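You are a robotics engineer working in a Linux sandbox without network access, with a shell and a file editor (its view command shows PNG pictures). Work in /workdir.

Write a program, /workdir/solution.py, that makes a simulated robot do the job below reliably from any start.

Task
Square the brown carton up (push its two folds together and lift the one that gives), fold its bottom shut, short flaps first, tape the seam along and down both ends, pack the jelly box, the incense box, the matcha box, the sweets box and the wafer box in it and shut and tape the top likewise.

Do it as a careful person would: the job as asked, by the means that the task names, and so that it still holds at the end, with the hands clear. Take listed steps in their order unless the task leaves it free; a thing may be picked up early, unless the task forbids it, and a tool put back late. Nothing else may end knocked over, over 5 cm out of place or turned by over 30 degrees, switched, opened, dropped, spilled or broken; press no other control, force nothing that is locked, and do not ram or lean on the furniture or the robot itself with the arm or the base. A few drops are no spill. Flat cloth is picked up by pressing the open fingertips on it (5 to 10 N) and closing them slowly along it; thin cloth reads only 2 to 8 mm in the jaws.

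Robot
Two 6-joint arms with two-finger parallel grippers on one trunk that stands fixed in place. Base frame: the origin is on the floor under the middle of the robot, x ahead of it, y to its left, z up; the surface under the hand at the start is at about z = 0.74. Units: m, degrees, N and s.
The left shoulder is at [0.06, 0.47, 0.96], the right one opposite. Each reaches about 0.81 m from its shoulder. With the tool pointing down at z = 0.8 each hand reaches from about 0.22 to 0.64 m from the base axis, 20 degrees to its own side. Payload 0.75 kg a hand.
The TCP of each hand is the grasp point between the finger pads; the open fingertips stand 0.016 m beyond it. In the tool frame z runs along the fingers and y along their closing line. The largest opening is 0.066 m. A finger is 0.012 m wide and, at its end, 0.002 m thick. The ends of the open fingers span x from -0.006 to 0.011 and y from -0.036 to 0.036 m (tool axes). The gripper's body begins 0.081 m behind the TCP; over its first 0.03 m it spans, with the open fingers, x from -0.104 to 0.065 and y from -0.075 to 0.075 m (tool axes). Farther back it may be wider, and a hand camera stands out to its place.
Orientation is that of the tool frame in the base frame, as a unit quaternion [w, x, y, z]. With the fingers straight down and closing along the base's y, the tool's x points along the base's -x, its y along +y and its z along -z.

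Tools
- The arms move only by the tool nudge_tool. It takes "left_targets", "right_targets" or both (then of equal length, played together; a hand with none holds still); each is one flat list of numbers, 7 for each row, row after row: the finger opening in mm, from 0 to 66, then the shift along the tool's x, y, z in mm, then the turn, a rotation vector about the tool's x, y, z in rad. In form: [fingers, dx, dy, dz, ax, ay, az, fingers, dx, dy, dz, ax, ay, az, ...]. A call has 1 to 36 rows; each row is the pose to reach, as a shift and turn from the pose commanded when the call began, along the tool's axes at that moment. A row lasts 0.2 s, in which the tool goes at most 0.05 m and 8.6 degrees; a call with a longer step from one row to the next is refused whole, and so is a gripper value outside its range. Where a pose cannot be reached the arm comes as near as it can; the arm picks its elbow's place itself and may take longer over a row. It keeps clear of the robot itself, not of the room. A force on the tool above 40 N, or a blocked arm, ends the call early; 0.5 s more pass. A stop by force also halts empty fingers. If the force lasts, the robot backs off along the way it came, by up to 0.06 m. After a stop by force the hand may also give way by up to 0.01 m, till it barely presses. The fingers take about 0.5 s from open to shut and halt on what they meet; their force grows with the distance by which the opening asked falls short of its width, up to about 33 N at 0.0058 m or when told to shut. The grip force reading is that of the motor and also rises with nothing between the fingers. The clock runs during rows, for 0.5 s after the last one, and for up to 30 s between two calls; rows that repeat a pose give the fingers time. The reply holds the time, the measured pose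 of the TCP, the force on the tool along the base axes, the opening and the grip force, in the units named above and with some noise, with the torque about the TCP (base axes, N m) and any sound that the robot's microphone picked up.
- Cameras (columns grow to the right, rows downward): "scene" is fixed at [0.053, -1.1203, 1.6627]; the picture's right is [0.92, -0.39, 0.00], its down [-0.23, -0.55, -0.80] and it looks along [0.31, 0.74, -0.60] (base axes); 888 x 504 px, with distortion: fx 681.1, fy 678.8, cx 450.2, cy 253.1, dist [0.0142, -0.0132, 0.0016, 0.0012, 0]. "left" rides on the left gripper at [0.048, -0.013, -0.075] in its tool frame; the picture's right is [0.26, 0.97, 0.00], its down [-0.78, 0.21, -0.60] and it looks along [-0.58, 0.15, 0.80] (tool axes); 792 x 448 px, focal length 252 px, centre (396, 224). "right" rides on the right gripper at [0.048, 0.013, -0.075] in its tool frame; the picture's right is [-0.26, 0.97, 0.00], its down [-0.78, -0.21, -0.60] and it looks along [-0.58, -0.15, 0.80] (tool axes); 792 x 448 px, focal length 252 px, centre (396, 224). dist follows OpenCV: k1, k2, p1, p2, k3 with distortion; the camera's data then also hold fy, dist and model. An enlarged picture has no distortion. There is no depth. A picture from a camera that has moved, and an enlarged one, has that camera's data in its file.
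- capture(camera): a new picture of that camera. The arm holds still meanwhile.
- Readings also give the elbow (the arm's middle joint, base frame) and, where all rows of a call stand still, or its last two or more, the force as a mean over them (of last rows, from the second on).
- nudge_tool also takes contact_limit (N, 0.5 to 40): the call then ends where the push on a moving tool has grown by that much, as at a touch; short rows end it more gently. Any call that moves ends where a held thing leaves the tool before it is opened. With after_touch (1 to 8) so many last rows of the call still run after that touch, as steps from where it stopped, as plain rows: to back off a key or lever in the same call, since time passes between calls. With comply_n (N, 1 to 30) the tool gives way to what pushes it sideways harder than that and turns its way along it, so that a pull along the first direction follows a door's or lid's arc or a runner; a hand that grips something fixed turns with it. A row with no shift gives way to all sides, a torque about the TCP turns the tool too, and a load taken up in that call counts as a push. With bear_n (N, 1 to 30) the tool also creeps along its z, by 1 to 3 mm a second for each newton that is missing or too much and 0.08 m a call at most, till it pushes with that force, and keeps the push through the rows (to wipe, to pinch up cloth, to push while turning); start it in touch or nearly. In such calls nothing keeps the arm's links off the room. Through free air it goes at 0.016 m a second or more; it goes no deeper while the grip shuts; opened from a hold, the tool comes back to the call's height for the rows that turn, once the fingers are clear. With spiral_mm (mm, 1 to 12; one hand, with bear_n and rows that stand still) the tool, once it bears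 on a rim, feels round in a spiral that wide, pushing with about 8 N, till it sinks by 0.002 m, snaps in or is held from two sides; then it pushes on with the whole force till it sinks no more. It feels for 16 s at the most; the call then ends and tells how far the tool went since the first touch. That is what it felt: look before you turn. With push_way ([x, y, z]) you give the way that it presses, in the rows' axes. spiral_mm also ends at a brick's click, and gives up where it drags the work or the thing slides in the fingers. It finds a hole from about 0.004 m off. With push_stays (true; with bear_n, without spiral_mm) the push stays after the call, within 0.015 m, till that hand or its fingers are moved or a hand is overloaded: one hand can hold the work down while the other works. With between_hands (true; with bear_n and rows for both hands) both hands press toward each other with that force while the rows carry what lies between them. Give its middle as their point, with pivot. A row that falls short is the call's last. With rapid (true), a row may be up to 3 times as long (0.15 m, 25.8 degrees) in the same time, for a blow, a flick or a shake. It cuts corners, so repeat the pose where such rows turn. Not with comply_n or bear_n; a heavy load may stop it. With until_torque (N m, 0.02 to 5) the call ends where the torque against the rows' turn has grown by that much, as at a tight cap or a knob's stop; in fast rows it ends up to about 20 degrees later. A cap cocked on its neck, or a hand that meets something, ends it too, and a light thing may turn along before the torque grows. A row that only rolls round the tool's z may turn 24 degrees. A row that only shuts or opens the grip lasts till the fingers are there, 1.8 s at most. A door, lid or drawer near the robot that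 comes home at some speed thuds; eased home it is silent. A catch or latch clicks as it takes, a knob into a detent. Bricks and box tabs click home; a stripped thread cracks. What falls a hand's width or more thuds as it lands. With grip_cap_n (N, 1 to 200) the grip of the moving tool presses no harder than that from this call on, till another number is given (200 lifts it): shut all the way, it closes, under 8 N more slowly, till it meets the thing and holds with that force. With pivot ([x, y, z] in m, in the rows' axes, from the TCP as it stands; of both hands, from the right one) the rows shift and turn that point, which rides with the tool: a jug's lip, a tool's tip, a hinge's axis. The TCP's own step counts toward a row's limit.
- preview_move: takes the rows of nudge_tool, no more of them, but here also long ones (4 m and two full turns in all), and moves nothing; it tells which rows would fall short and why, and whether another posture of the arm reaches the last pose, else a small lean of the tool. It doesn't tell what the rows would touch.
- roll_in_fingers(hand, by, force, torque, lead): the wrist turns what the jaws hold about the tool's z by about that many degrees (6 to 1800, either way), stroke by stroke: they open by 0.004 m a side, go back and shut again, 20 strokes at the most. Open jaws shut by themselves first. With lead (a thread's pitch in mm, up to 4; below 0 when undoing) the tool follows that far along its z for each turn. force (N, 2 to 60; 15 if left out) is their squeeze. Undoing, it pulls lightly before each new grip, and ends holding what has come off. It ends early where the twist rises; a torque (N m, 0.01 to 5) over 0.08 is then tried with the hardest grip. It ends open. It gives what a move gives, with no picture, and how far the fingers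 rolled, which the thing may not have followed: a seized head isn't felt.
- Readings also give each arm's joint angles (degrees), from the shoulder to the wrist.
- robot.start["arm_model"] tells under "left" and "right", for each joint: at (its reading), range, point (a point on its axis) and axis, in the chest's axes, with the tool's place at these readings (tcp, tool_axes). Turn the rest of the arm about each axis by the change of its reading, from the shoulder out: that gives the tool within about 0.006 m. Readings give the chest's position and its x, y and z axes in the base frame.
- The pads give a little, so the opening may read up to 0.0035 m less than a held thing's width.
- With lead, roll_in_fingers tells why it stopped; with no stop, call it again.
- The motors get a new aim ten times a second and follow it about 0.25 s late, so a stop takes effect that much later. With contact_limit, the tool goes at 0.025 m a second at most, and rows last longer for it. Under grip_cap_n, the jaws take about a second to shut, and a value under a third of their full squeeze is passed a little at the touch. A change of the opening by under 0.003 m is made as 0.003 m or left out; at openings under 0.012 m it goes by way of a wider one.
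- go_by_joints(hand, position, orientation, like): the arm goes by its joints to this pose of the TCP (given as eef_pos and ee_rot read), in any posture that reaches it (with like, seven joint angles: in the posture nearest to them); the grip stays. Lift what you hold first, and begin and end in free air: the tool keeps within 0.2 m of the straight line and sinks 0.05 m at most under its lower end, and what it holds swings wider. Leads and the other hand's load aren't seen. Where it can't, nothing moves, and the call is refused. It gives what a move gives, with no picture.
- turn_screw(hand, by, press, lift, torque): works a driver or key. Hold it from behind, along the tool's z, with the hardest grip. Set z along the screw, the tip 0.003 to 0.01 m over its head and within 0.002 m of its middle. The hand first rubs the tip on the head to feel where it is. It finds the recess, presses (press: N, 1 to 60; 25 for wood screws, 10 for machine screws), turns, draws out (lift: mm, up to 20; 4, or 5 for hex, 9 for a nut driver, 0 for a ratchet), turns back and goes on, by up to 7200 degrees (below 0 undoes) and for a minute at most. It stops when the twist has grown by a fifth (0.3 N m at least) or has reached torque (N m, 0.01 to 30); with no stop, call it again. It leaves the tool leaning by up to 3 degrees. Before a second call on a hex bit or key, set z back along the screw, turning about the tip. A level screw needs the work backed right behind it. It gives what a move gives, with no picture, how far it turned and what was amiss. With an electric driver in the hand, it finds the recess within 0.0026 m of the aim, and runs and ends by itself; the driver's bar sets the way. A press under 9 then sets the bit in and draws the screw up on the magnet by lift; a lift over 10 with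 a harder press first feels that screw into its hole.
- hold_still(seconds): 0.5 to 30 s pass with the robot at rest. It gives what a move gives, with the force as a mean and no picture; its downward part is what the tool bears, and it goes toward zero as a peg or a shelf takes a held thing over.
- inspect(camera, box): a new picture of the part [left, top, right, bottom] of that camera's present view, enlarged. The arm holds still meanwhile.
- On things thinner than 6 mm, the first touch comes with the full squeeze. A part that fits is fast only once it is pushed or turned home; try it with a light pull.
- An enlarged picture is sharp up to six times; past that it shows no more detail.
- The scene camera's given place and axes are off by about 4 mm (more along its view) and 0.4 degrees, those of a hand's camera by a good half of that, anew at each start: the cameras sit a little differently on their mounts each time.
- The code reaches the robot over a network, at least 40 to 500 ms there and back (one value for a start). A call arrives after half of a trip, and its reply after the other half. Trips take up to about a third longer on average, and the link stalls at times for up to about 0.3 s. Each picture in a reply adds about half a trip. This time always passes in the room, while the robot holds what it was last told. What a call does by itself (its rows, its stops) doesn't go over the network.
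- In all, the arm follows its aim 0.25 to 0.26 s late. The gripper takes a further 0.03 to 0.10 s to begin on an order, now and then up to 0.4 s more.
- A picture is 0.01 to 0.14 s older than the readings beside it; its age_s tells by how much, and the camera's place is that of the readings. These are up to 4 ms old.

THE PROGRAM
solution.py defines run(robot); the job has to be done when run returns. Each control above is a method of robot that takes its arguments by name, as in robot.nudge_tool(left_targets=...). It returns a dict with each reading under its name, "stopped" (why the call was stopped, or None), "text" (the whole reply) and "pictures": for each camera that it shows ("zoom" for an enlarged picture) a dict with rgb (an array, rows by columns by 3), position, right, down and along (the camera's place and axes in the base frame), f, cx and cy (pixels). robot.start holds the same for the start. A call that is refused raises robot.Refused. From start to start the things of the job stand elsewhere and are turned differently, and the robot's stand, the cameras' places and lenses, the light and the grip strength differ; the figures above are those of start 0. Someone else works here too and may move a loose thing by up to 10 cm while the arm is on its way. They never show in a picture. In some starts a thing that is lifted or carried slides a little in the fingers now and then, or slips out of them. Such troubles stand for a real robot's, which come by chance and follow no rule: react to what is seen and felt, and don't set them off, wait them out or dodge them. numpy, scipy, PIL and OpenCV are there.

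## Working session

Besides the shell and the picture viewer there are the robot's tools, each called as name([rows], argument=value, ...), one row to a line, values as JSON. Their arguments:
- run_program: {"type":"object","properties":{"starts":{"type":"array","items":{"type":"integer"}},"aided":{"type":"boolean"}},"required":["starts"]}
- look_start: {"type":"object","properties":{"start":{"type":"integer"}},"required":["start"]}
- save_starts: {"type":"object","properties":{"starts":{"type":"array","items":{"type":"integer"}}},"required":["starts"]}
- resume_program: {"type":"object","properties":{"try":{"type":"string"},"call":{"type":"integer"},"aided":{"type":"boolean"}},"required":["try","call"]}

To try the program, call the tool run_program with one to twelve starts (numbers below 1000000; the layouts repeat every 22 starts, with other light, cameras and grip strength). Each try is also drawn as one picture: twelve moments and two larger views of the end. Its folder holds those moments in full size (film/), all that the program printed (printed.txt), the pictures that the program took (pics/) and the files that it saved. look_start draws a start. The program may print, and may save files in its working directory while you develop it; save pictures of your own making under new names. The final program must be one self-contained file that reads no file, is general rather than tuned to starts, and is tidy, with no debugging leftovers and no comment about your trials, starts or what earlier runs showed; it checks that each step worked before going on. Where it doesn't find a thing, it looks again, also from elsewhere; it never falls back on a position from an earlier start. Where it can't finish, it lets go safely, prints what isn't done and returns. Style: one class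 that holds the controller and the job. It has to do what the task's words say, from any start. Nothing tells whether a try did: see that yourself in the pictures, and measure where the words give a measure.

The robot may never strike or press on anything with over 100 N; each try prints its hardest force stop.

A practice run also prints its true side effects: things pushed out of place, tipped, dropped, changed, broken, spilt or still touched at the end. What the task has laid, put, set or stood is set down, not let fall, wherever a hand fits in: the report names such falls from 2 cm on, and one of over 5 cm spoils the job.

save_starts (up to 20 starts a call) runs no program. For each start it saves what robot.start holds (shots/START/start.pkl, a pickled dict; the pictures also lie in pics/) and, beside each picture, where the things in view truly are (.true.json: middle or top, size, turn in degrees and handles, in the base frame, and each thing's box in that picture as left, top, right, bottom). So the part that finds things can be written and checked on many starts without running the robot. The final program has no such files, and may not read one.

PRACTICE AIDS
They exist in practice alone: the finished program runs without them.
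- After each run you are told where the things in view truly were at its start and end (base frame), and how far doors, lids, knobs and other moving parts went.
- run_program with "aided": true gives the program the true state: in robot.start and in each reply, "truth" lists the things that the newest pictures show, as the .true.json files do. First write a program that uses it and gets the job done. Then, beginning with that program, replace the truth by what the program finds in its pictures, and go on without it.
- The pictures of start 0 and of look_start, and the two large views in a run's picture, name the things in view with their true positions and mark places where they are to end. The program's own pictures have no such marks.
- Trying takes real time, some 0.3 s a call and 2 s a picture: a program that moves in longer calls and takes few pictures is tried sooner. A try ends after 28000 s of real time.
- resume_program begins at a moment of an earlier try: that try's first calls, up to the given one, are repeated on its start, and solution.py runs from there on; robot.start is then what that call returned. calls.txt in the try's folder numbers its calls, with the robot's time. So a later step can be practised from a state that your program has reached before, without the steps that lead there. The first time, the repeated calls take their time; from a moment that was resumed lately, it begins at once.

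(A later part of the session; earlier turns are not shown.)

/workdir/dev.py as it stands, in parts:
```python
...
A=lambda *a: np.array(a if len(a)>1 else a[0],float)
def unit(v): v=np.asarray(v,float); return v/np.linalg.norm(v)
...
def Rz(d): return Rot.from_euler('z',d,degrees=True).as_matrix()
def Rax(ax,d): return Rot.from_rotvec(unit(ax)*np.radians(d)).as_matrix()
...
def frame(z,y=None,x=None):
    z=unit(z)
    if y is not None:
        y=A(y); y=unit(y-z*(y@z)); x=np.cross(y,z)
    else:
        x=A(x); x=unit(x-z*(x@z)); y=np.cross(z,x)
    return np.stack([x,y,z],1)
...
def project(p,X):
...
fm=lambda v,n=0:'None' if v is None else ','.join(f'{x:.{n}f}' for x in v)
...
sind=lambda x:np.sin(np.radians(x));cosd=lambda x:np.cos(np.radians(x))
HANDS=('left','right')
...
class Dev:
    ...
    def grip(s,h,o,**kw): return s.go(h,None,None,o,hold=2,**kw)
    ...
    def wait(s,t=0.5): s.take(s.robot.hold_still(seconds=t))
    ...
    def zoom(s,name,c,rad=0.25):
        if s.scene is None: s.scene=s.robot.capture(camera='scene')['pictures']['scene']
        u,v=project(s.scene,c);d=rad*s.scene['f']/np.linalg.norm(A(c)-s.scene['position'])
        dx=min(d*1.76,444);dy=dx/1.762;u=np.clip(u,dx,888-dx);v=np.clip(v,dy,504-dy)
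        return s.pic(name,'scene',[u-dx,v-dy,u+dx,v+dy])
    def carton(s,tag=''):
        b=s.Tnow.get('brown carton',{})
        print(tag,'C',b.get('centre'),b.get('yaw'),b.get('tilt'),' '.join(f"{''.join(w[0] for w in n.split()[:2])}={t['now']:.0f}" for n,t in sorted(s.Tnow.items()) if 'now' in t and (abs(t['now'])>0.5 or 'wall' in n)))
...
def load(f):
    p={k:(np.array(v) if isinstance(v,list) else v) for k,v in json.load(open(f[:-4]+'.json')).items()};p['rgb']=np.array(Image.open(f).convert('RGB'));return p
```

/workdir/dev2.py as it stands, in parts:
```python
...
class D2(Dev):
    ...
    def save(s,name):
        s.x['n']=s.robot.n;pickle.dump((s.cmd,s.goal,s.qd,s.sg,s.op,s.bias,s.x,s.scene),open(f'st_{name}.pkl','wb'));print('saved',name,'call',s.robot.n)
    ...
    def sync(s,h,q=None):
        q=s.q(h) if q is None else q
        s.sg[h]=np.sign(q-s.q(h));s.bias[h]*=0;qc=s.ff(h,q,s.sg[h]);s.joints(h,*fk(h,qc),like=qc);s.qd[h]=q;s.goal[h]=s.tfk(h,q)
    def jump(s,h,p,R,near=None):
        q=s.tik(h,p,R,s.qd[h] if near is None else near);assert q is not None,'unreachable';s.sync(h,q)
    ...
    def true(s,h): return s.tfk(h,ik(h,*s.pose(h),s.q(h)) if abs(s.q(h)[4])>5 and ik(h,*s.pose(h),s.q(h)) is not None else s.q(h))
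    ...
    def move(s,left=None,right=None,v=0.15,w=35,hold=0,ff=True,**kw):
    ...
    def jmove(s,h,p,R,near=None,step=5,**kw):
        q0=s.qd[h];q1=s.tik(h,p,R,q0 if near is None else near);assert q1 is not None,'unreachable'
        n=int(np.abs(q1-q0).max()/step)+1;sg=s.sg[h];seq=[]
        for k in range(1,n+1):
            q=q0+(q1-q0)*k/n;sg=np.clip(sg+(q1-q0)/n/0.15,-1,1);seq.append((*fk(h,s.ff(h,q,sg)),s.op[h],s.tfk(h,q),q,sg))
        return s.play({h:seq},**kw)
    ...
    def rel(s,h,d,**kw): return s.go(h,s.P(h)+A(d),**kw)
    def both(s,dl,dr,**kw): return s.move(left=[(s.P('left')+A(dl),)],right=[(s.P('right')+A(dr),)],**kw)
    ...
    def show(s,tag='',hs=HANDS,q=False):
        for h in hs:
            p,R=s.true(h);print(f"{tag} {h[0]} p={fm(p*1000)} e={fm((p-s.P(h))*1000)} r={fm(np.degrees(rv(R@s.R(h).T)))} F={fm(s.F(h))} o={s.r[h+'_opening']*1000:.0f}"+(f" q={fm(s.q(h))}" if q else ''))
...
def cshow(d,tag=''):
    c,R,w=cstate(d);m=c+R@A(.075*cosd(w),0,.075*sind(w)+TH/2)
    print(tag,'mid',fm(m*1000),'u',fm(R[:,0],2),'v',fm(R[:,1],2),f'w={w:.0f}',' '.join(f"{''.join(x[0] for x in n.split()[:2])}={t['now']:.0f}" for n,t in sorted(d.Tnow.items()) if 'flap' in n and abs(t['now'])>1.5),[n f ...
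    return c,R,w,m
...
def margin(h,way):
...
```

View /workdir/v/a.png

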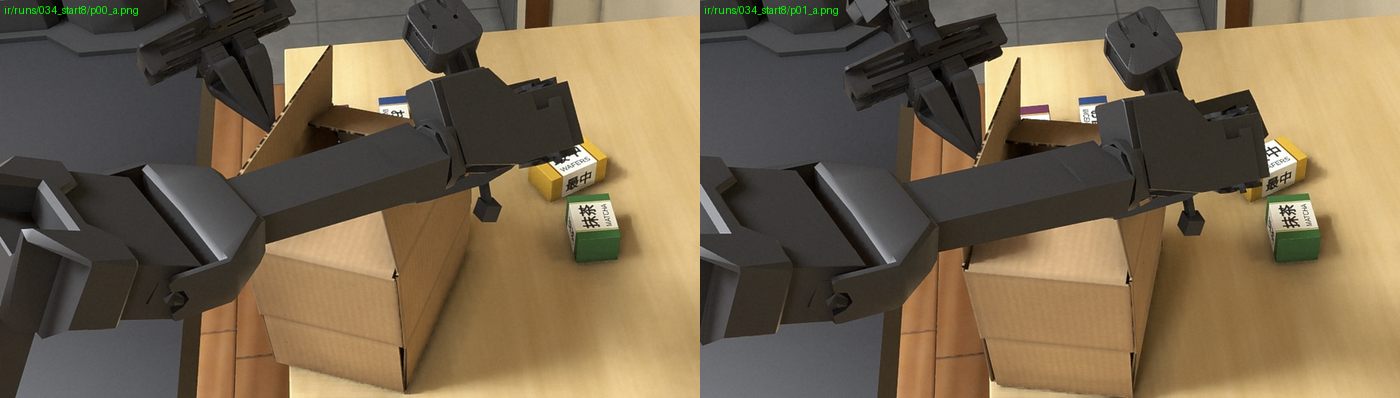

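```bash
cd /workdir
cat > solution.py <<'E'
import sys;sys.path.insert(0,'/workdir')
from dev2 import *
def run(robot):
    d=D2(robot,state='031:stand');d.wait()
    c,R,w,m=cshow(d);u,v,n=R.T;t=45;wv=-n
    def tip(s,ang,rho,op=30,r=.042,back=0,a=.016):
        o=s*u;hinge=m+o*0.11+0.0465*Z+wv*(a-0.075);e=Z*cosd(ang)-o*sind(ang);nn=o*cosd(ang)+Z*sind(ang)
        Q=Rax(np.cross(Z,wv),rho) ;G=Q@frame(-Z*cosd(t)-o*sind(t),x=o);yi=Q@wv
        return hinge+e*r+nn*0.009-G[:,2]*(0.014+back)-yi*op/2000,G,op
    mv=lambda L,**k:d.move(left=[tip(-1,*a) for a in L],right=[tip(1,*a) for a in L],**k)
    for h,s in(('left',-1),('right',1)):
        way=[tip(s,-25,0),tip(s,100,0),tip(s,100,75),tip(s,100,75,30,.042,.08)];mg,q=margin(h,way);print(h,mg,fm(q))
        d.rel(h,s*u*0.05);d.op[h]=30;d.jmove(h,way[0][0]+s*u*0.05,way[0][1],near=q)
    d.show('a');d.both(-0.03*u,0.03*u,contact_limit=0.5);d.show('stopped');d.wait();d.show('w')
    mv([(-25,0,30,.05,.03)]);d.show('after')
    for h in HANDS: d.sync(h,d.qd[h])
    mv([(-25,0,30,.05)]);d.show('synced')
    mv([(0,0,30,.05),(30,0,30,.05),(60,0,30,.046),(104,0)],v=0.06);cshow(d,'short');d.show();d.zoom('short',m+0.05*Z,0.2);d.save('short')
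    for k in(25,45,60,75):
        mv([(104,k)],w=25);cshow(d,k);d.show()
    d.zoom('roll',m+0.05*Z,0.2);d.save('roll')
E
```

```text
(no output)
```

resume_program(try="031_start8", call=68, aided=true)

```text
start 8: the program crashed; ended at 173 s after 15 calls; force stops 0; side effects: gift carton left bottom is still touched; gift carton right bottom is still touched; gift carton back bottom is still touched; picture: runs/035_start8/film.png
truly, at the start (base frame, m): brown carton middle [0.426, -0.128, 0.742], turned -98.0 degrees; jelly box middle [0.347, 0.07, 0.756], turned -83.0 degrees; brown carton inside top [0.382, -0.122, 0.818], turned -98.0 degrees; incense box middle [0.429, 0.1, 0.754], turned -92.0 degrees; matcha box middle [0.618, 0.038, 0.759], turned 87.0 degrees; sweets box middle [0.495, 0.241, 0.756], turned -131.0 degrees; wafer box middle [0.618, 0.15, 0.758], turned 24.0 degrees; brown carton left bottom flap middle [0.347, -0.081, 0.748], turned to 0.0 degrees (shut 90.0, open 0.0); brown carton front bottom flap middle [0.338, -0.116, 0.742], turned to 0.0 degrees (shut 90.0, open 0.0); brown carton left wall middle [0.431, -0.094, 0.748], turned to 2.0 degrees (shut 90.0, open 0.0); brown carton back bottom flap middle [0.316, -0.264, 0.751], turned to 0.0 degrees (shut 90.0, open 0.0); brown carton back wall middle [0.404, -0.277, 0.751], turned to 178.0 degrees (shut 90.0, open 0.0); brown carton right bottom flap middle [0.315, -0.299, 0.744], turned to -0.0 degrees (shut 90.0, open 0.0); brown carton left top flap middle [0.515, -0.106, 0.748], turned to 0.0 degrees (shut 90.0, open 0.0); brown carton front top flap middle [0.514, -0.141, 0.742], turned to 0.0 degrees (shut 90.0, open 0.0); brown carton right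 wall middle [0.399, -0.312, 0.744], turned to 2.0 degrees (shut 90.0, open 0.0)
truly, at the end (base frame, m): brown carton middle [0.277, -0.022, 0.866], turned -90.0 degrees; jelly box middle [0.332, 0.251, 0.756], turned -90.0 degrees; brown carton inside top [0.354, -0.022, 0.911], turned -90.0 degrees; incense box middle [0.412, 0.27, 0.754], turned -90.0 degrees; matcha box middle [0.625, 0.04, 0.759], turned 88.0 degrees; sweets box middle [0.495, 0.241, 0.756], turned -131.0 degrees; wafer box middle [0.618, 0.15, 0.758], turned 24.0 degrees; brown carton right bottom flap middle [0.355, -0.1, 0.906], turned to 101.6 degrees (shut 90.0, open 0.0); brown carton left bottom flap middle [0.352, 0.049, 0.906], turned to 101.4 degrees (shut 90.0, open 0.0); brown carton back bottom flap middle [0.424, -0.029, 0.955], turned to 9.6 degrees (shut 90.0, open 0.0); brown carton back wall middle [0.43, -0.029, 0.866], turned to 92.6 degrees (shut 90.0, open 0.0); brown carton right wall middle [0.354, -0.138, 0.866], turned to 87.4 degrees (shut 90.0, open 0.0); brown carton left wall middle [0.354, 0.086, 0.866], turned to 87.4 degrees (shut 90.0, open 0.0); brown carton front bottom flap middle [0.276, -0.022, 0.955], turned to -0.6 degrees (shut 90.0, open 0.0); brown carton right top flap middle [0.353, -0.138, 0.782], turned to -0.0 degrees (shut 90.0, open 0.0); brown carton left top flap middle [0.354, 0.086, 0.782], turned to 0.0 degrees (shut 90.0, open 0.0)
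truly, parts that move: brown carton left bottom flap turns from 90 (shut) to 0 (open) degrees: 0 at the start, 0 to 101.4 on the way, 101.4 at the end; brown carton front bottom flap turns from 90 (shut) to 0 (open) degrees: 0 at the start, -0.6 to 0.1 on the way, -0.6 at the end; brown carton left wall turns from 90 (shut) to 0 (open) degrees: 2 at the start, 2 to 87.5 on the way, 87.4 at the end; brown carton back bottom flap turns from 90 (shut) to 0 (open) degrees: 0 at the start, -1 to 9.6 on the way, 9.6 at the end; brown carton back wall turns from 90 (shut) to 0 (open) degrees: 178 at the start, 92.5 to 178 on the way, 92.6 at the end; brown carton right bottom flap turns from 90 (shut) to 0 (open) degrees: -0 at the start, -0 to 101.7 on the way, 101.6 at the end; brown carton left top flap turns from 90 (shut) to 0 (open) degrees: 0 at the start, 0 to 0 on the way, 0 at the end; brown carton front top flap turns from 90 (shut) to 0 (open) degrees: 0 at the start, 0 to 0.9 on the way, 0.9 at the end
 mid 356,-26,866 u -0.00,-1.00,0.00 v -0.00,-0.00,-1.00 w=87  
left -50 29,19,96,51,52,-89
right 31.843134760117408 23,15,102,-128,-55,85
a l p=431,170,959 e=1,0,2 r=-0,-0,0 F=-7,2,-0 o=30
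a r p=430,-222,958 e=1,0,0 r=0,-0,-0 F=-12,-2,-1 o=30
   ! stopped in row 1 (left hand): the force on the tool changed by as much as was asked; the commanded pose now lies on the row's line, as far along as the tool got
stopped l p=432,171,958 e=0,0,0 r=0,0,0 F=-6,3,-2 o=30
stopped r p=430,-224,957 e=0,0,0 r=0,0,0 F=-3,-2,0 o=30
w l p=432,171,958 e=0,-0,0 r=0,0,-0 F=-3,2,-2 o=30
w r p=430,-224,957 e=0,0,0 r=0,0,0 F=-12,-3,-0 o=30
after l p=430,143,992 e=0,-1,7 r=-1,-0,0 F=-1,-0,-7 o=30
after r p=432,-196,989 e=3,0,3 r=0,-0,-0 F=-1,-1,-8 o=30
synced l p=429,123,964 e=-0,-0,0 r=-0,0,-0 F=-11,7,0 o=30
synced r p=430,-175,965 e=0,1,1 r=0,-0,-0 F=1,-2,4 o=30
short mid 356,-25,866 u -0.00,-1.00,0.00 v 0.00,-0.00,-1.00 w=88 lb=93 rb=95 
 l p=431,49,931 e=1,-2,10 r=-1,-0,1 F=3,-2,9 o=30
 r p=430,-102,930 e=1,2,8 r=1,-1,-0 F=3,1,9 o=30
saved short call 82
25 mid 354,-26,866 u -0.00,-1.00,0.00 v -0.00,-0.00,-1.00 w=87 bb=10 lb=101 rb=102 
 l p=425,49,930 e=1,-1,4 r=-1,0,0 F=10,-10,0 o=30
 r p=425,-102,930 e=1,1,4 r=1,-0,-0 F=11,7,-0 o=30
Traceback (most recent call last):
  File "solution.py", line 20, in run
    mv([(104,k)],w=25);cshow(d,k);d.show()
    ~~^^^^^^^^^^^^^^^^
  File "solution.py", line 10, in <lambda>
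    mv=lambda L,**k:d.move(left=[tip(-1,*a) for a in L],right=[tip(1,*a) for a in L],**k)
                    ~~~~~~^^^^^^^^^^^^^^^^^^^^^^^^^^^^^^^^^^^^^^^^^^^^^^^^^^^^^^^^^^^^^^^
  File "/workdir/dev2.py", line 58, in move
    assert q1 is not None and np.abs(q1-q).max()<75,f'unreachable {h} {g[0]} {q} {q1} {ik_all(h,*g)}'
           ^^^^^^^^^^^^^^^^^^^^^^^^^^^^^^^^^^^^^^^^
AssertionError: unreachable left [0.4183 0.0509 0.9289] [  45.7284   19.4347  109.0664  115.4543   12.303  -173.0101] [ 46.8376  19.2935 111.2283 -35.9952 -10.9189 -24.2625] [array([ 47.0136,  18.6936, 112.1694, 147.1613,  12.6034, 153.5351]), array([ 47.0136,  18.6936, 112.1694, -32.8387, -12.6034, -26.4649])]
```

```bash
cd /workdir && ./vw 2 700
```

```text
/workdir/runs/035_start8 1
```

View /workdir/v/a.png

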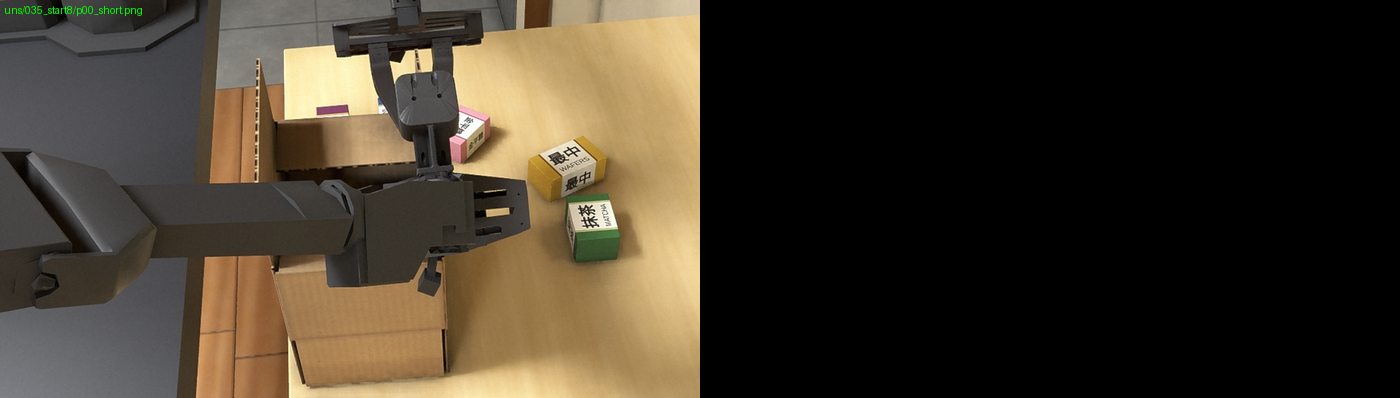

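```bash
cd /workdir && cat > solution.py <<'E'
import sys;sys.path.insert(0,'/workdir')
from dev2 import *
def run(robot):
    d=D2(robot,state='031:stand');d.wait()
    c,R,w,m=cshow(d);u,v,n=R.T;t=45;wv=n
    def tip(s,ang,rho,op=30,r=.042,back=0,a=.016):
        o=s*u;hinge=m+o*0.11+0.0465*Z+wv*(a-0.075);e=Z*cosd(ang)-o*sind(ang);nn=o*cosd(ang)+Z*sind(ang)
        Q=Rax(np.cross(Z,wv),rho) ;G=Q@frame(-Z*cosd(t)-o*sind(t),x=o);yi=Q@wv
        return hinge+e*r+nn*0.009-G[:,2]*(0.014+back)-yi*op/2000,G,op
    mv=lambda L,**k:d.move(left=[tip(-1,*a) for a in L],right=[tip(1,*a) for a in L],**k)
    d.op['left']=d.op['right']=30
    mv([(-25,0,30,.05)]);d.show('synced')
    mv([(0,0,30,.05),(30,0,30,.05),(60,0,30,.046),(102,0)],v=0.06);cshow(d,'short');d.show();d.save('short')
    for k in(25,45,60,75,85):
        mv([(102-max(k-45,0)*0.4,k)],w=25);cshow(d,k);d.show()
    d.zoom('roll',m+0.05*Z,0.2);d.save('roll')
    mv([(80,60,30,.042),(70,45,30,.042,0.07)],v=0.08);cshow(d,'out');d.zoom('out',m+0.05*Z,0.2);d.save('out')
    c,R,w,m=cshow(d);u,v,n=R.T
    def tip(s,a,r=.062,t=50):
        o=s*n;hinge=m+o*0.075+0.0505*Z;e=Z*cosd(a)-o*sind(a);nn=o*cosd(a)+Z*sind(a);az=Rz(-60)@o
        G=frame(-Z*cosd(t)-az*sind(t),x=az);return hinge+e*r+nn*0.008-G[:,2]*0.014,G,0
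    for h,s in(('left',-1),('right',1)):
        way=[tip(s,-20),tip(s,90)];mg,q=margin(h,way);print(h,mg,fm(q))
        d.rel(h,0.07*Z);d.op[h]=0;d.jmove(h,way[0][0]+0.04*Z,way[0][1],near=q)
    mv=lambda L,**k:d.move(left=[tip(-1,a[0]) for a in L],right=[tip(1,a[1]) for a in L],**k)
    mv([(10,-20)]);d.save('pre')
    for a in((35,10),(50,35),(70,65),(100,100)):
        mv([a],v=0.05);cshow(d,a);d.show(a)
    d.zoom('a',m+0.05*Z,0.2);d.save('shut')
    mv([(60,60),(20,20)]);cshow(d,'rest');d.zoom('a',m+0.05*Z,0.2);d.save('rest')
E
```

```text
(no output)
```

resume_program(try="031_start8", call=68, aided=true)

```text
start 8: the program ran to its end; ended at 182 s after 23 calls; force stops 2, the hardest at 40 N; side effects: gift carton back bottom is still touched; gift carton front bottom is still touched; picture: runs/036_start8/film.png
truly, at the start (base frame, m): brown carton middle [0.426, -0.128, 0.742], turned -98.0 degrees; jelly box middle [0.347, 0.07, 0.756], turned -83.0 degrees; brown carton inside top [0.382, -0.122, 0.818], turned -98.0 degrees; incense box middle [0.429, 0.1, 0.754], turned -92.0 degrees; matcha box middle [0.618, 0.038, 0.759], turned 87.0 degrees; sweets box middle [0.495, 0.241, 0.756], turned -131.0 degrees; wafer box middle [0.618, 0.15, 0.758], turned 24.0 degrees; brown carton left bottom flap middle [0.347, -0.081, 0.748], turned to 0.0 degrees (shut 90.0, open 0.0); brown carton front bottom flap middle [0.338, -0.116, 0.742], turned to 0.0 degrees (shut 90.0, open 0.0); brown carton left wall middle [0.431, -0.094, 0.748], turned to 2.0 degrees (shut 90.0, open 0.0); brown carton back bottom flap middle [0.316, -0.264, 0.751], turned to 0.0 degrees (shut 90.0, open 0.0); brown carton back wall middle [0.404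, -0.277, 0.751], turned to 178.0 degrees (shut 90.0, open 0.0); brown carton right bottom flap middle [0.315, -0.299, 0.744], turned to -0.0 degrees (shut 90.0, open 0.0); brown carton left top flap middle [0.515, -0.106, 0.748], turned to 0.0 degrees (shut 90.0, open 0.0); brown carton front top flap middle [0.514, -0.141, 0.742], turned to 0.0 degrees (shut 90.0, open 0.0); brown carton right wall middle [0.399, -0.312, 0.744], turned to 2.0 degrees (shut 90.0, open 0.0)
truly, at the end (base frame, m): brown carton middle [0.289, 0.018, 0.876], turned -107.0 degrees; jelly box middle [0.332, 0.251, 0.756], turned -90.0 degrees; incense box middle [0.412, 0.27, 0.754], turned -90.0 degrees; matcha box middle [0.625, 0.04, 0.759], turned 88.0 degrees; sweets box middle [0.495, 0.241, 0.756], turned -131.0 degrees; wafer box middle [0.618, 0.15, 0.758], turned 24.0 degrees; brown carton back bottom flap middle [0.427, -0.026, 0.97], turned to 8.5 degrees (shut 90.0, open 0.0); brown carton front bottom flap middle [0.291, 0.016, 0.965], turned to 8.7 degrees (shut 90.0, open 0.0); brown carton back wall middle [0.436, -0.027, 0.882], turned to 90.1 degrees (shut 90.0, open 0.0); brown carton right bottom flap middle [0.337, -0.077, 0.937], turned to 71.5 degrees (shut 90.0, open 0.0); brown carton left bottom flap middle [0.383, 0.067, 0.939], turned to 72.0 degrees (shut 90.0, open 0.0); brown carton right wall middle [0.329, -0.111, 0.877], turned to 89.9 degrees (shut 90.0, open 0.0); brown carton left wall middle [0.396, 0.102, 0.881], turned to 89.9 degrees (shut 90.0, open 0.0); brown carton back top flap middle [0.456, -0.032, 0.799], turned to -27.0 degrees (shut 90.0, open 0.0); brown carton front top flap middle [0.292, 0.019, 0.787], turned to -1.3 degrees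 (shut 90.0, open 0.0); brown carton right top flap middle [0.333, -0.11, 0.793], turned to 1.5 degrees (shut 90.0, open 0.0)
truly, parts that move: brown carton left bottom flap turns from 90 (shut) to 0 (open) degrees: 0 at the start, 0 to 109.3 on the way, 72 at the end; brown carton front bottom flap turns from 90 (shut) to 0 (open) degrees: 0 at the start, -0.7 to 31.9 on the way, 8.7 at the end; brown carton left wall turns from 90 (shut) to 0 (open) degrees: 2 at the start, 2 to 89.9 on the way, 89.9 at the end; brown carton back bottom flap turns from 90 (shut) to 0 (open) degrees: 0 at the start, -1.1 to 8.5 on the way, 8.5 at the end; brown carton back wall turns from 90 (shut) to 0 (open) degrees: 178 at the start, 90.1 to 178 on the way, 90.1 at the end; brown carton right bottom flap turns from 90 (shut) to 0 (open) degrees: -0 at the start, -0 to 99.8 on the way, 71.5 at the end; brown carton left top flap turns from 90 (shut) to 0 (open) degrees: 0 at the start, 0 to 1.1 on the way, 1.1 at the end; brown carton front top flap turns from 90 (shut) to 0 (open) degrees: 0 at the start, -1.3 to 0.9 on the way, -1.3 at the end
b=7 lb=99 rb=100 
 l p=286,49,932 e=-1,-2,4 r=-1,-1,-0 F=-10,6,2 o=30
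 r p=287,-101,932 e=0,2,3 r=0,-1,-0 F=-9,-3,4 o=30
45 mid 364,-29,866 u 0.01,-1.00,-0.00 v -0.00,0.00,-1.00 w=88 fb=21 lb=97 rb=96 
 l p=292,49,936 e=-1,-2,5 r=-1,-1,0 F=-10,6,4 o=30
 r p=292,-101,935 e=-1,2,5 r=1,-1,0 F=-11,-5,5 o=30
60 mid 365,-29,868 u 0.00,-1.00,-0.00 v -0.03,0.00,-1.00 w=88 fb=29 lb=89 rb=85 
 l p=300,50,944 e=2,-1,9 r=-1,-2,-0 F=-10,5,12 o=30
 r p=301,-101,946 e=3,2,11 r=2,-2,-1 F=-7,-3,11 o=30
75 mid 347,-29,881 u 0.00,-1.00,-0.00 v -0.26,-0.00,-0.96 w=88 fb=32 lb=109 rb=87 
 l p=303,50,970 e=1,-2,31 r=-2,-3,-0 F=-15,10,29 o=27
 r p=305,-101,971 e=3,2,32 r=2,-1,-1 F=-18,-12,33 o=28
85 mid 344,-28,881 u 0.01,-1.00,-0.00 v -0.39,-0.00,-0.92 w=88 fb=32 lb=109 rb=87 
 l p=311,51,975 e=6,-1,35 r=-2,-6,0 F=-4,0,33 o=27
 r p=315,-101,977 e=10,3,36 r=3,-4,-2 F=-3,1,35 o=28
saved roll call 77
out mid 355,-1,864 u -0.23,-0.97,-0.00 v -0.03,0.01,-1.00 w=88 fb=13 lb=85 rb=71 
saved out call 79
 mid 355,-1,864 u -0.23,-0.97,-0.00 v -0.03,0.01,-1.00 w=88 fb=13 lb=85 rb=71 
left 53.45350954296295 63,1,118,31,14,-37
right 31.430930773065924 33,39,62,52,71,-88
saved pre call 84
(35, 10) mid 361,-8,865 u -0.21,-0.98,-0.00 v -0.01,0.00,-1.00 w=88 bb=4 bt=-27 fb=13 lb=84 rb=71 
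(35, 10) l p=295,16,985 e=-12,-4,4 r=-0,-0,-1 F=-18,14,2 o=0
(35, 10) r p=442,-36,977 e=14,-9,-7 r=-1,-0,-2 F=26,7,-0 o=0
(50, 35) mid 363,-16,864 u -0.26,-0.97,0.00 v -0.03,0.01,-1.00 w=90 bb=8 bt=-27 fb=9 lb=73 rb=71 
(50, 35) l p=295,7,983 e=-25,-10,12 r=-1,-0,-3 F=-27,19,10 o=0
(50, 35) r p=438,-45,976 e=36,-23,-2 r=-0,-1,-5 F=37,2,1 o=0
   ! stopped in row 3 (left hand): the force on the tool passed its limit at 40 N (the readings are from after the stop); the commanded pose is now the measured one
(70, 65) mid 363,-21,865 u -0.26,-0.97,0.00 v -0.02,0.01,-1.00 w=90 bb=8 bt=-27 fb=8 lb=72 rb=71 
(70, 65) l p=294,2,983 e=0,0,0 r=0,0,0 F=1,-5,1 o=0
(70, 65) r p=439,-50,978 e=0,0,0 r=0,0,0 F=-12,-8,-4 o=0
   ! stopped in row 9 (right hand): the force on the tool passed its limit at 40 N (the readings are from after the stop); the commanded pose is now the measured one
(100, 100) mid 365,-25,864 u -0.22,-0.98,0.00 v -0.03,0.01,-1.00 w=90 bb=8 bt=-27 fb=9 lb=72 rb=71 rt=2 
(100, 100) l p=296,-4,982 e=0,0,0 r=0,0,0 F=-1,0,2 o=0
(100, 100) r p=444,-50,977 e=0,0,0 r=0,0,0 F=1,-2,1 o=0
saved shut call 89
rest mid 362,-5,879 u -0.29,-0.96,-0.01 v 0.04,0.00,-1.00 w=90 bb=8 bt=-27 fb=9 lb=72 rb=72 
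saved rest call 91
```

```bash
cd /workdir && ./vw 2 700
```

```text
/workdir/runs/036_start8 4
```

View /workdir/v/a.png

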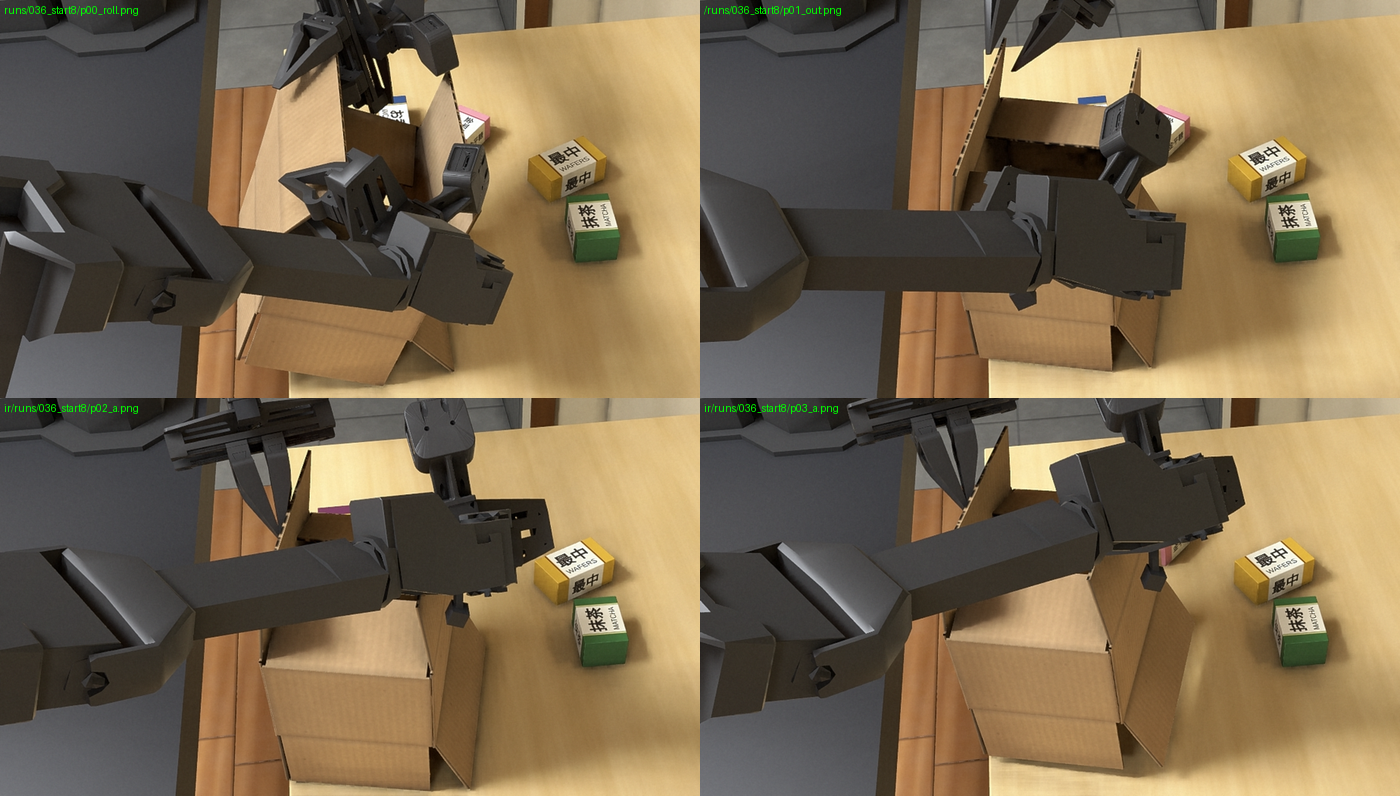

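```bash
cd /workdir
cat > solution.py <<'E'
import sys;sys.path.insert(0,'/workdir')
from dev2 import *
def run(robot):
    d=D2(robot,state='031:stand');d.wait()
    c,R,w,m=cshow(d);u,v,n=R.T
    def tip(s,a,r=.05,t=45):
        o=s*u;hinge=m+o*0.11+0.0465*Z;e=Z*cosd(a)-o*sind(a);nn=o*cosd(a)+Z*sind(a)
        G=frame(-Z*cosd(t)-o*sind(t),x=o);return hinge+e*r+nn*0.009-G[:,2]*0.014,G
    mv=lambda L,**k:d.move(left=[tip(-1,a) for a in L],right=[tip(1,a) for a in L],**k)
    mv((0,30,50),v=0.08);cshow(d,'50');d.wait(15);cshow(d,'50');mv((20,0),v=0.2);cshow(d,' rest')
    for T in(0,3,6,12,24):
        mv((30,60,96),v=0.2);t0=d.r['clock']
        if T: d.wait(T)
        cshow(d,f'{T}');d.show();mv((60,30,10),v=0.2);cshow(d,' rest')
    d.wait(20);cshow(d,' rest');d.both(0.1*Z-0.08*u,0.1*Z+0.08*u);d.save('crept')
    S=d.scene;P=A(0.4,-0.5,1.0);e=unit(P-S['position']);a=unit(np.cross(e,Z));a=a*np.sign(a[0]);b=np.cross(e,a);out=[]
    d.op['right']=40
    for nm,G in(('side',frame(-b*np.sign(b[2]),y=e)),('front',frame(-b*np.sign(b[2]),x=e)),('side2',frame(-b*np.sign(b[2]),y=-e)),('front2',frame(-b*np.sign(b[2]),x=-e))):
        try: d.jump('right',P,G);d.grip('right',40)
        except Exception as x: print(nm,x);continue
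        out.append((nm,d.zoom(nm,P-G[:,2]*0.06,0.13),d.true('right')))
    pickle.dump(out,open('hand.pkl','wb'))
E
```

```text
(no output)
```

resume_program(try="031_start8", call=68, aided=true)

```text
start 8: the program ran to its end; ended at 269 s after 32 calls; force stops 0; side effects: none; picture: runs/037_start8/film.png
truly, at the start (base frame, m): brown carton middle [0.426, -0.128, 0.742], turned -98.0 degrees; jelly box middle [0.347, 0.07, 0.756], turned -83.0 degrees; brown carton inside top [0.382, -0.122, 0.818], turned -98.0 degrees; incense box middle [0.429, 0.1, 0.754], turned -92.0 degrees; matcha box middle [0.618, 0.038, 0.759], turned 87.0 degrees; sweets box middle [0.495, 0.241, 0.756], turned -131.0 degrees; wafer box middle [0.618, 0.15, 0.758], turned 24.0 degrees; brown carton left bottom flap middle [0.347, -0.081, 0.748], turned to 0.0 degrees (shut 90.0, open 0.0); brown carton front bottom flap middle [0.338, -0.116, 0.742], turned to 0.0 degrees (shut 90.0, open 0.0); brown carton left wall middle [0.431, -0.094, 0.748], turned to 2.0 degrees (shut 90.0, open 0.0); brown carton back bottom flap middle [0.316, -0.264, 0.751], turned to 0.0 degrees (shut 90.0, open 0.0); brown carton back wall middle [0.404, -0.277, 0.751], turned to 178.0 degrees (shut 90.0, open 0.0); brown carton right bottom flap middle [0.315, -0.299, 0.744], turned to -0.0 degrees (shut 90.0, open 0.0); brown carton left top flap middle [0.515, -0.106, 0.748], turned to 0.0 degrees (shut 90.0, open 0.0); brown carton front top flap middle [0.514, -0.141, 0.742], turned to 0.0 degrees (shut 90.0, open 0.0); brown carton right wall middle [0.399, -0.312, 0.744], turned to 2.0 degrees (shut 90.0, open 0.0)
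truly, at the end (base frame, m): brown carton middle [0.282, -0.025, 0.866], turned -90.0 degrees; jelly box middle [0.332, 0.251, 0.756], turned -90.0 degrees; brown carton inside top [0.359, -0.026, 0.911], turned -90.0 degrees; incense box middle [0.412, 0.27, 0.754], turned -90.0 degrees; matcha box middle [0.625, 0.04, 0.759], turned 88.0 degrees; sweets box middle [0.495, 0.241, 0.756], turned -131.0 degrees; wafer box middle [0.618, 0.15, 0.758], turned 24.0 degrees; brown carton left bottom flap middle [0.359, 0.052, 0.935], turned to 55.4 degrees (shut 90.0, open 0.0); brown carton left wall middle [0.36, 0.084, 0.866], turned to 88.0 degrees (shut 90.0, open 0.0); brown carton front bottom flap middle [0.283, -0.025, 0.955], turned to 0.6 degrees (shut 90.0, open 0.0); brown carton back bottom flap middle [0.436, -0.031, 0.955], turned to -1.0 degrees (shut 90.0, open 0.0); red tape gun middle [0.488, -0.533, 0.769], turned 5.0 degrees; brown carton back wall middle [0.436, -0.031, 0.866], turned to 92.0 degrees (shut 90.0, open 0.0); brown carton left top flap middle [0.36, 0.084, 0.782], turned to 0.0 degrees (shut 90.0, open 0.0); brown carton right bottom flap middle [0.359, -0.108, 0.933], turned to 58.1 degrees (shut 90.0, open 0.0); brown carton front top flap middle [0.282, -0.025, 0.778], turned to 0.2 degrees (shut 90.0, open 0.0)
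truly, parts that move: brown carton left bottom flap turns from 90 (shut) to 0 (open) degrees: 0 at the start, 0 to 94.4 on the way, 55.4 at the end; brown carton front bottom flap turns from 90 (shut) to 0 (open) degrees: 0 at the start, -0.7 to 0.6 on the way, 0.6 at the end; brown carton left wall turns from 90 (shut) to 0 (open) degrees: 2 at the start, 2 to 88.1 on the way, 88 at the end; brown carton back bottom flap turns from 90 (shut) to 0 (open) degrees: 0 at the start, -1 to 0 on the way, -1 at the end; brown carton back wall turns from 90 (shut) to 0 (open) degrees: 178 at the start, 91.9 to 178 on the way, 92 at the end; brown carton right bottom flap turns from 90 (shut) to 0 (open) degrees: -0 at the start, -0 to 97.9 on the way, 58.1 at the end; brown carton left top flap turns from 90 (shut) to 0 (open) degrees: 0 at the start, 0 to 0 on the way, 0 at the end; brown carton front top flap turns from 90 (shut) to 0 (open) degrees: 0 at the start, 0 to 0.9 on the way, 0.2 at the end
 mid 356,-26,866 u -0.00,-1.00,0.00 v -0.00,-0.00,-1.00 w=87  
50 mid 355,-28,866 u -0.00,-1.00,-0.00 v 0.00,0.00,-1.00 w=87 lb=41 rb=43 
50 mid 356,-28,866 u -0.00,-1.00,0.00 v 0.00,-0.00,-1.00 w=87 lb=43 rb=44 
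 rest mid 356,-28,866 u -0.00,-1.00,-0.00 v -0.00,0.00,-1.00 w=87 lb=23 rb=24 
0 mid 358,-28,866 u -0.01,-1.00,-0.00 v -0.00,0.00,-1.00 w=87 lb=92 rb=93 
 l p=356,45,932 e=0,2,5 r=-0,-0,1 F=-7,8,5 o=0
 r p=355,-97,931 e=-0,-2,4 r=0,-0,-0 F=-3,-3,5 o=0
 rest mid 358,-28,866 u -0.01,-1.00,0.00 v 0.00,-0.00,-1.00 w=87 lb=46 rb=46 
3 mid 358,-28,866 u -0.01,-1.00,-0.00 v -0.00,0.00,-1.00 w=88 lb=93 rb=95 
 l p=355,42,931 e=-1,-1,4 r=-0,-0,0 F=-6,8,5 o=0
 r p=354,-95,929 e=-1,0,3 r=0,-0,0 F=-3,-3,5 o=0
 rest mid 358,-28,866 u -0.01,-1.00,0.00 v -0.00,-0.00,-1.00 w=88 lb=53 rb=54 
6 mid 359,-28,866 u -0.01,-1.00,-0.00 v 0.00,0.00,-1.00 w=88 lb=94 rb=96 
 l p=355,43,930 e=-1,-0,4 r=-0,-0,0 F=-4,5,5 o=0
 r p=355,-95,928 e=-1,-0,2 r=0,-0,0 F=-2,-3,6 o=0
 rest mid 359,-28,866 u -0.01,-1.00,-0.00 v 0.00,0.00,-1.00 w=88 lb=55 rb=56 
12 mid 359,-28,866 u -0.01,-1.00,-0.00 v 0.00,0.00,-1.00 w=88 lb=94 rb=98 
 l p=355,43,930 e=-0,-1,3 r=-0,-0,0 F=-3,4,5 o=0
 r p=355,-94,927 e=-1,1,0 r=0,0,-0 F=-2,-2,4 o=0
 rest mid 359,-28,866 u -0.01,-1.00,0.00 v 0.00,-0.00,-1.00 w=88 lb=55 rb=58 
24 mid 359,-28,866 u -0.01,-1.00,-0.00 v -0.00,0.00,-1.00 w=88 lb=94 rb=97 
 l p=356,42,931 e=0,-1,4 r=-0,-0,0 F=-2,3,5 o=0
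 r p=353,-94,927 e=-2,1,1 r=0,0,-0 F=-3,0,4 o=0
 rest mid 359,-28,866 u -0.01,-1.00,-0.00 v -0.00,0.00,-1.00 w=88 lb=55 rb=58 
 rest mid 359,-28,866 u -0.01,-1.00,-0.00 v -0.00,0.00,-1.00 w=88 lb=55 rb=58 
saved crept call 88
```

```bash
cd /workdir && cat > t.py <<'E'
from dev2 import *
import glob
out=pickle.load(open(sorted(glob.glob('runs/*/hand.pkl'))[-1],'rb'));ims=[]
for nm,p,(P,G) in out:
    ax=0 if 'side' in nm else 1
    s=np.arange(-125,125,1/3)/1000;z=np.arange(-200,35,1/3)/1000
    X=P+s[None,:,None]*G[:,ax]+z[:,None,None]*G[:,2];uv=project(p,X).astype(np.float32)
    im=cv2.remap(p['rgb'],uv[...,0],uv[...,1],cv2.INTER_CUBIC);im=(255*(im/255)**0.6).astype(np.uint8)
    for k in range(-120,121,20): cv2.line(im,(int((k+125)*3),0),(int((k+125)*3),705),(0,255,0) if k==0 else (0,120,200),1);cv2.putText(im,str(k),(int((k+125)*3)+2,698),0,0.4,(255,0,0))
    for k in range(-200,21,20): cv2.line(im,(0,int((k+200)*3)),(750,int((k+200)*3)),(0,255,0) if k==0 else (0,120,200),1);cv2.putText(im,str(k),(2,int((k+200)*3)-2),0,0.4,(255,0,0))
    ims.append(im)
Image.fromarray(np.hstack(ims[:2])).save('v/a.png');print([o[0] for o in out])
E
python t.py
```

```text
['side', 'front', 'side2', 'front2']
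```

View /workdir/v/a.png

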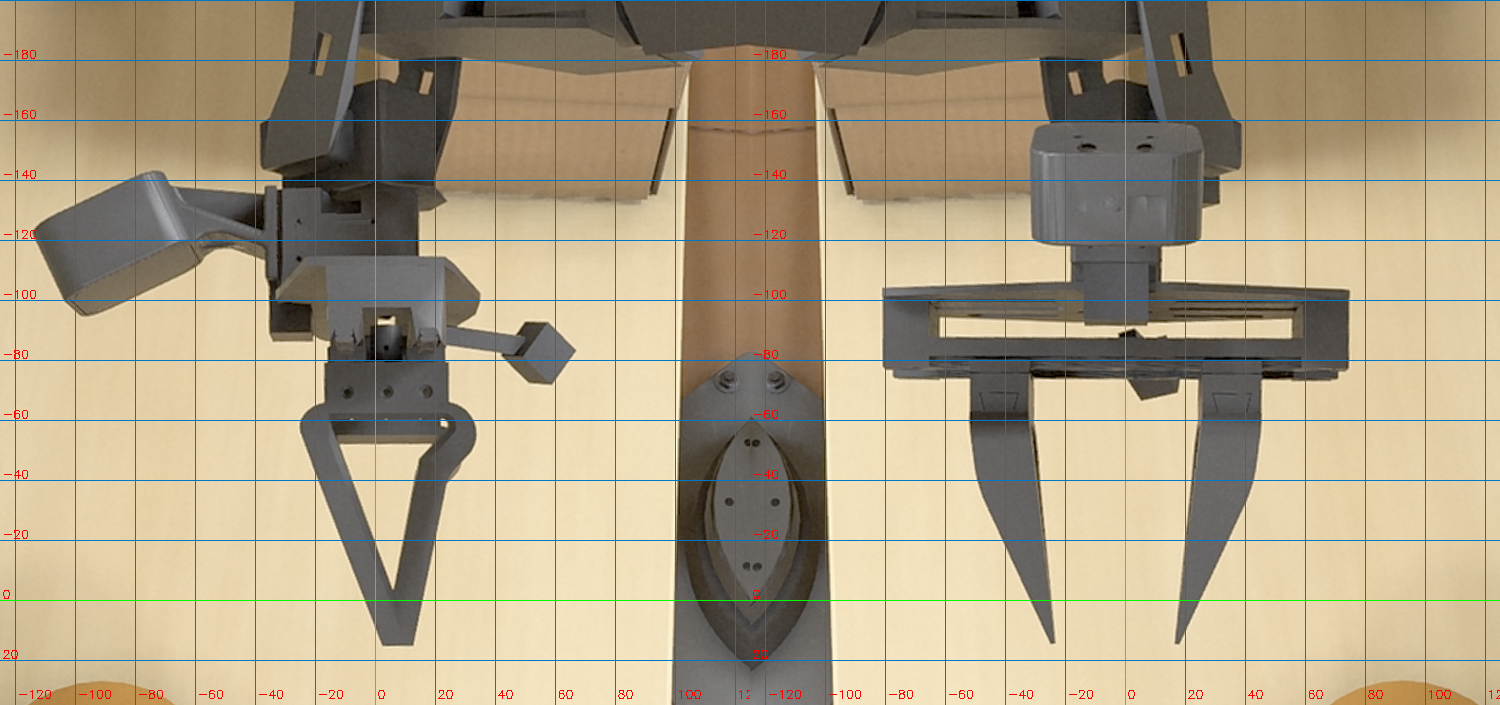

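```bash
cd /workdir
cat > solution.py <<'E'
import sys;sys.path.insert(0,'/workdir')
from dev2 import *
def run(robot):
    d=D2(robot,state='031:stand');d.wait()
    c,R,w,m=cshow(d);u,v,n=R.T;t=42;wv=n
    def tip(s,ang,rho,op=28,r=.036,dz=0,back=0,a=.021):
        o=s*u;hinge=m+o*0.11+0.0465*Z+wv*(a-0.075);e=Z*cosd(ang)-o*sind(ang);nn=o*cosd(ang)+Z*sind(ang)
        Q=Rax(np.cross(Z,wv),rho) ;G=Q@frame(-Z*cosd(t)-o*sind(t),x=o);yi=Q@wv
        return hinge+e*r+nn*0.0035+dz*Z-G@A(0.007,0,0.016+back)-yi*op/2000,G,op
    mv=lambda L,**k:d.move(left=[tip(-1,*a) for a in L],right=[tip(1,*a) for a in L],**k)
    mv([(-25,0,28,.05)])
    mv([(0,0,28,.05),(30,0,28,.048),(60,0,28,.042),(90,0,28,.036,-.011)],v=0.06);cshow(d,'short');d.show();d.save('short')
    for k,dz in((25,-.010),(45,-.009),(55,-.007),(63,-.003),(70,.001)):
        mv([(90,k,28,.036,dz)],w=25);cshow(d,k);d.show()
    d.zoom('roll',m+0.05*Z,0.2);d.save('roll')
    mv([(90,55,45,.036,.004),(90,50,60,.036,.008),(90,50,60,.036,.012,0.07)],v=0.08);cshow(d,'out');d.zoom('out',m+0.05*Z,0.2);d.save('out')
    c,R,w,m=cshow(d);u,v,n=R.T
    def tip(s,a,r=.062,t=50):
        o=s*n;hinge=m+o*0.075+0.0505*Z;e=Z*cosd(a)-o*sind(a);nn=o*cosd(a)+Z*sind(a);az=Rz(-60)@o
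        G=frame(-Z*cosd(t)-az*sind(t),x=az);return hinge+e*r+nn*0.008-G[:,2]*0.014,G,0
    for h,s in(('left',-1),('right',1)):
        way=[tip(s,-20),tip(s,90)];mg,q=margin(h,way)
        d.rel(h,0.07*Z);d.op[h]=0;d.jmove(h,way[0][0]+0.04*Z,way[0][1],near=q)
    mv=lambda L,**k:d.move(left=[tip(-1,a[0]) for a in L],right=[tip(1,a[1]) for a in L],**k)
    mv([(10,-20)]);d.save('pre')
    for a in((38,15),(55,40),(72,68),(100,100)):
        mv([a],v=0.05);cshow(d,a);d.show(a)
        if np.linalg.norm(d.true('left')[0]-d.P('left'))>0.02: return
    d.zoom('a',m+0.05*Z,0.2);d.save('shut')
    mv([(60,60),(20,20)]);cshow(d,'rest');d.zoom('a',m+0.05*Z,0.2);d.save('rest')
E
```

```text
(no output)
```

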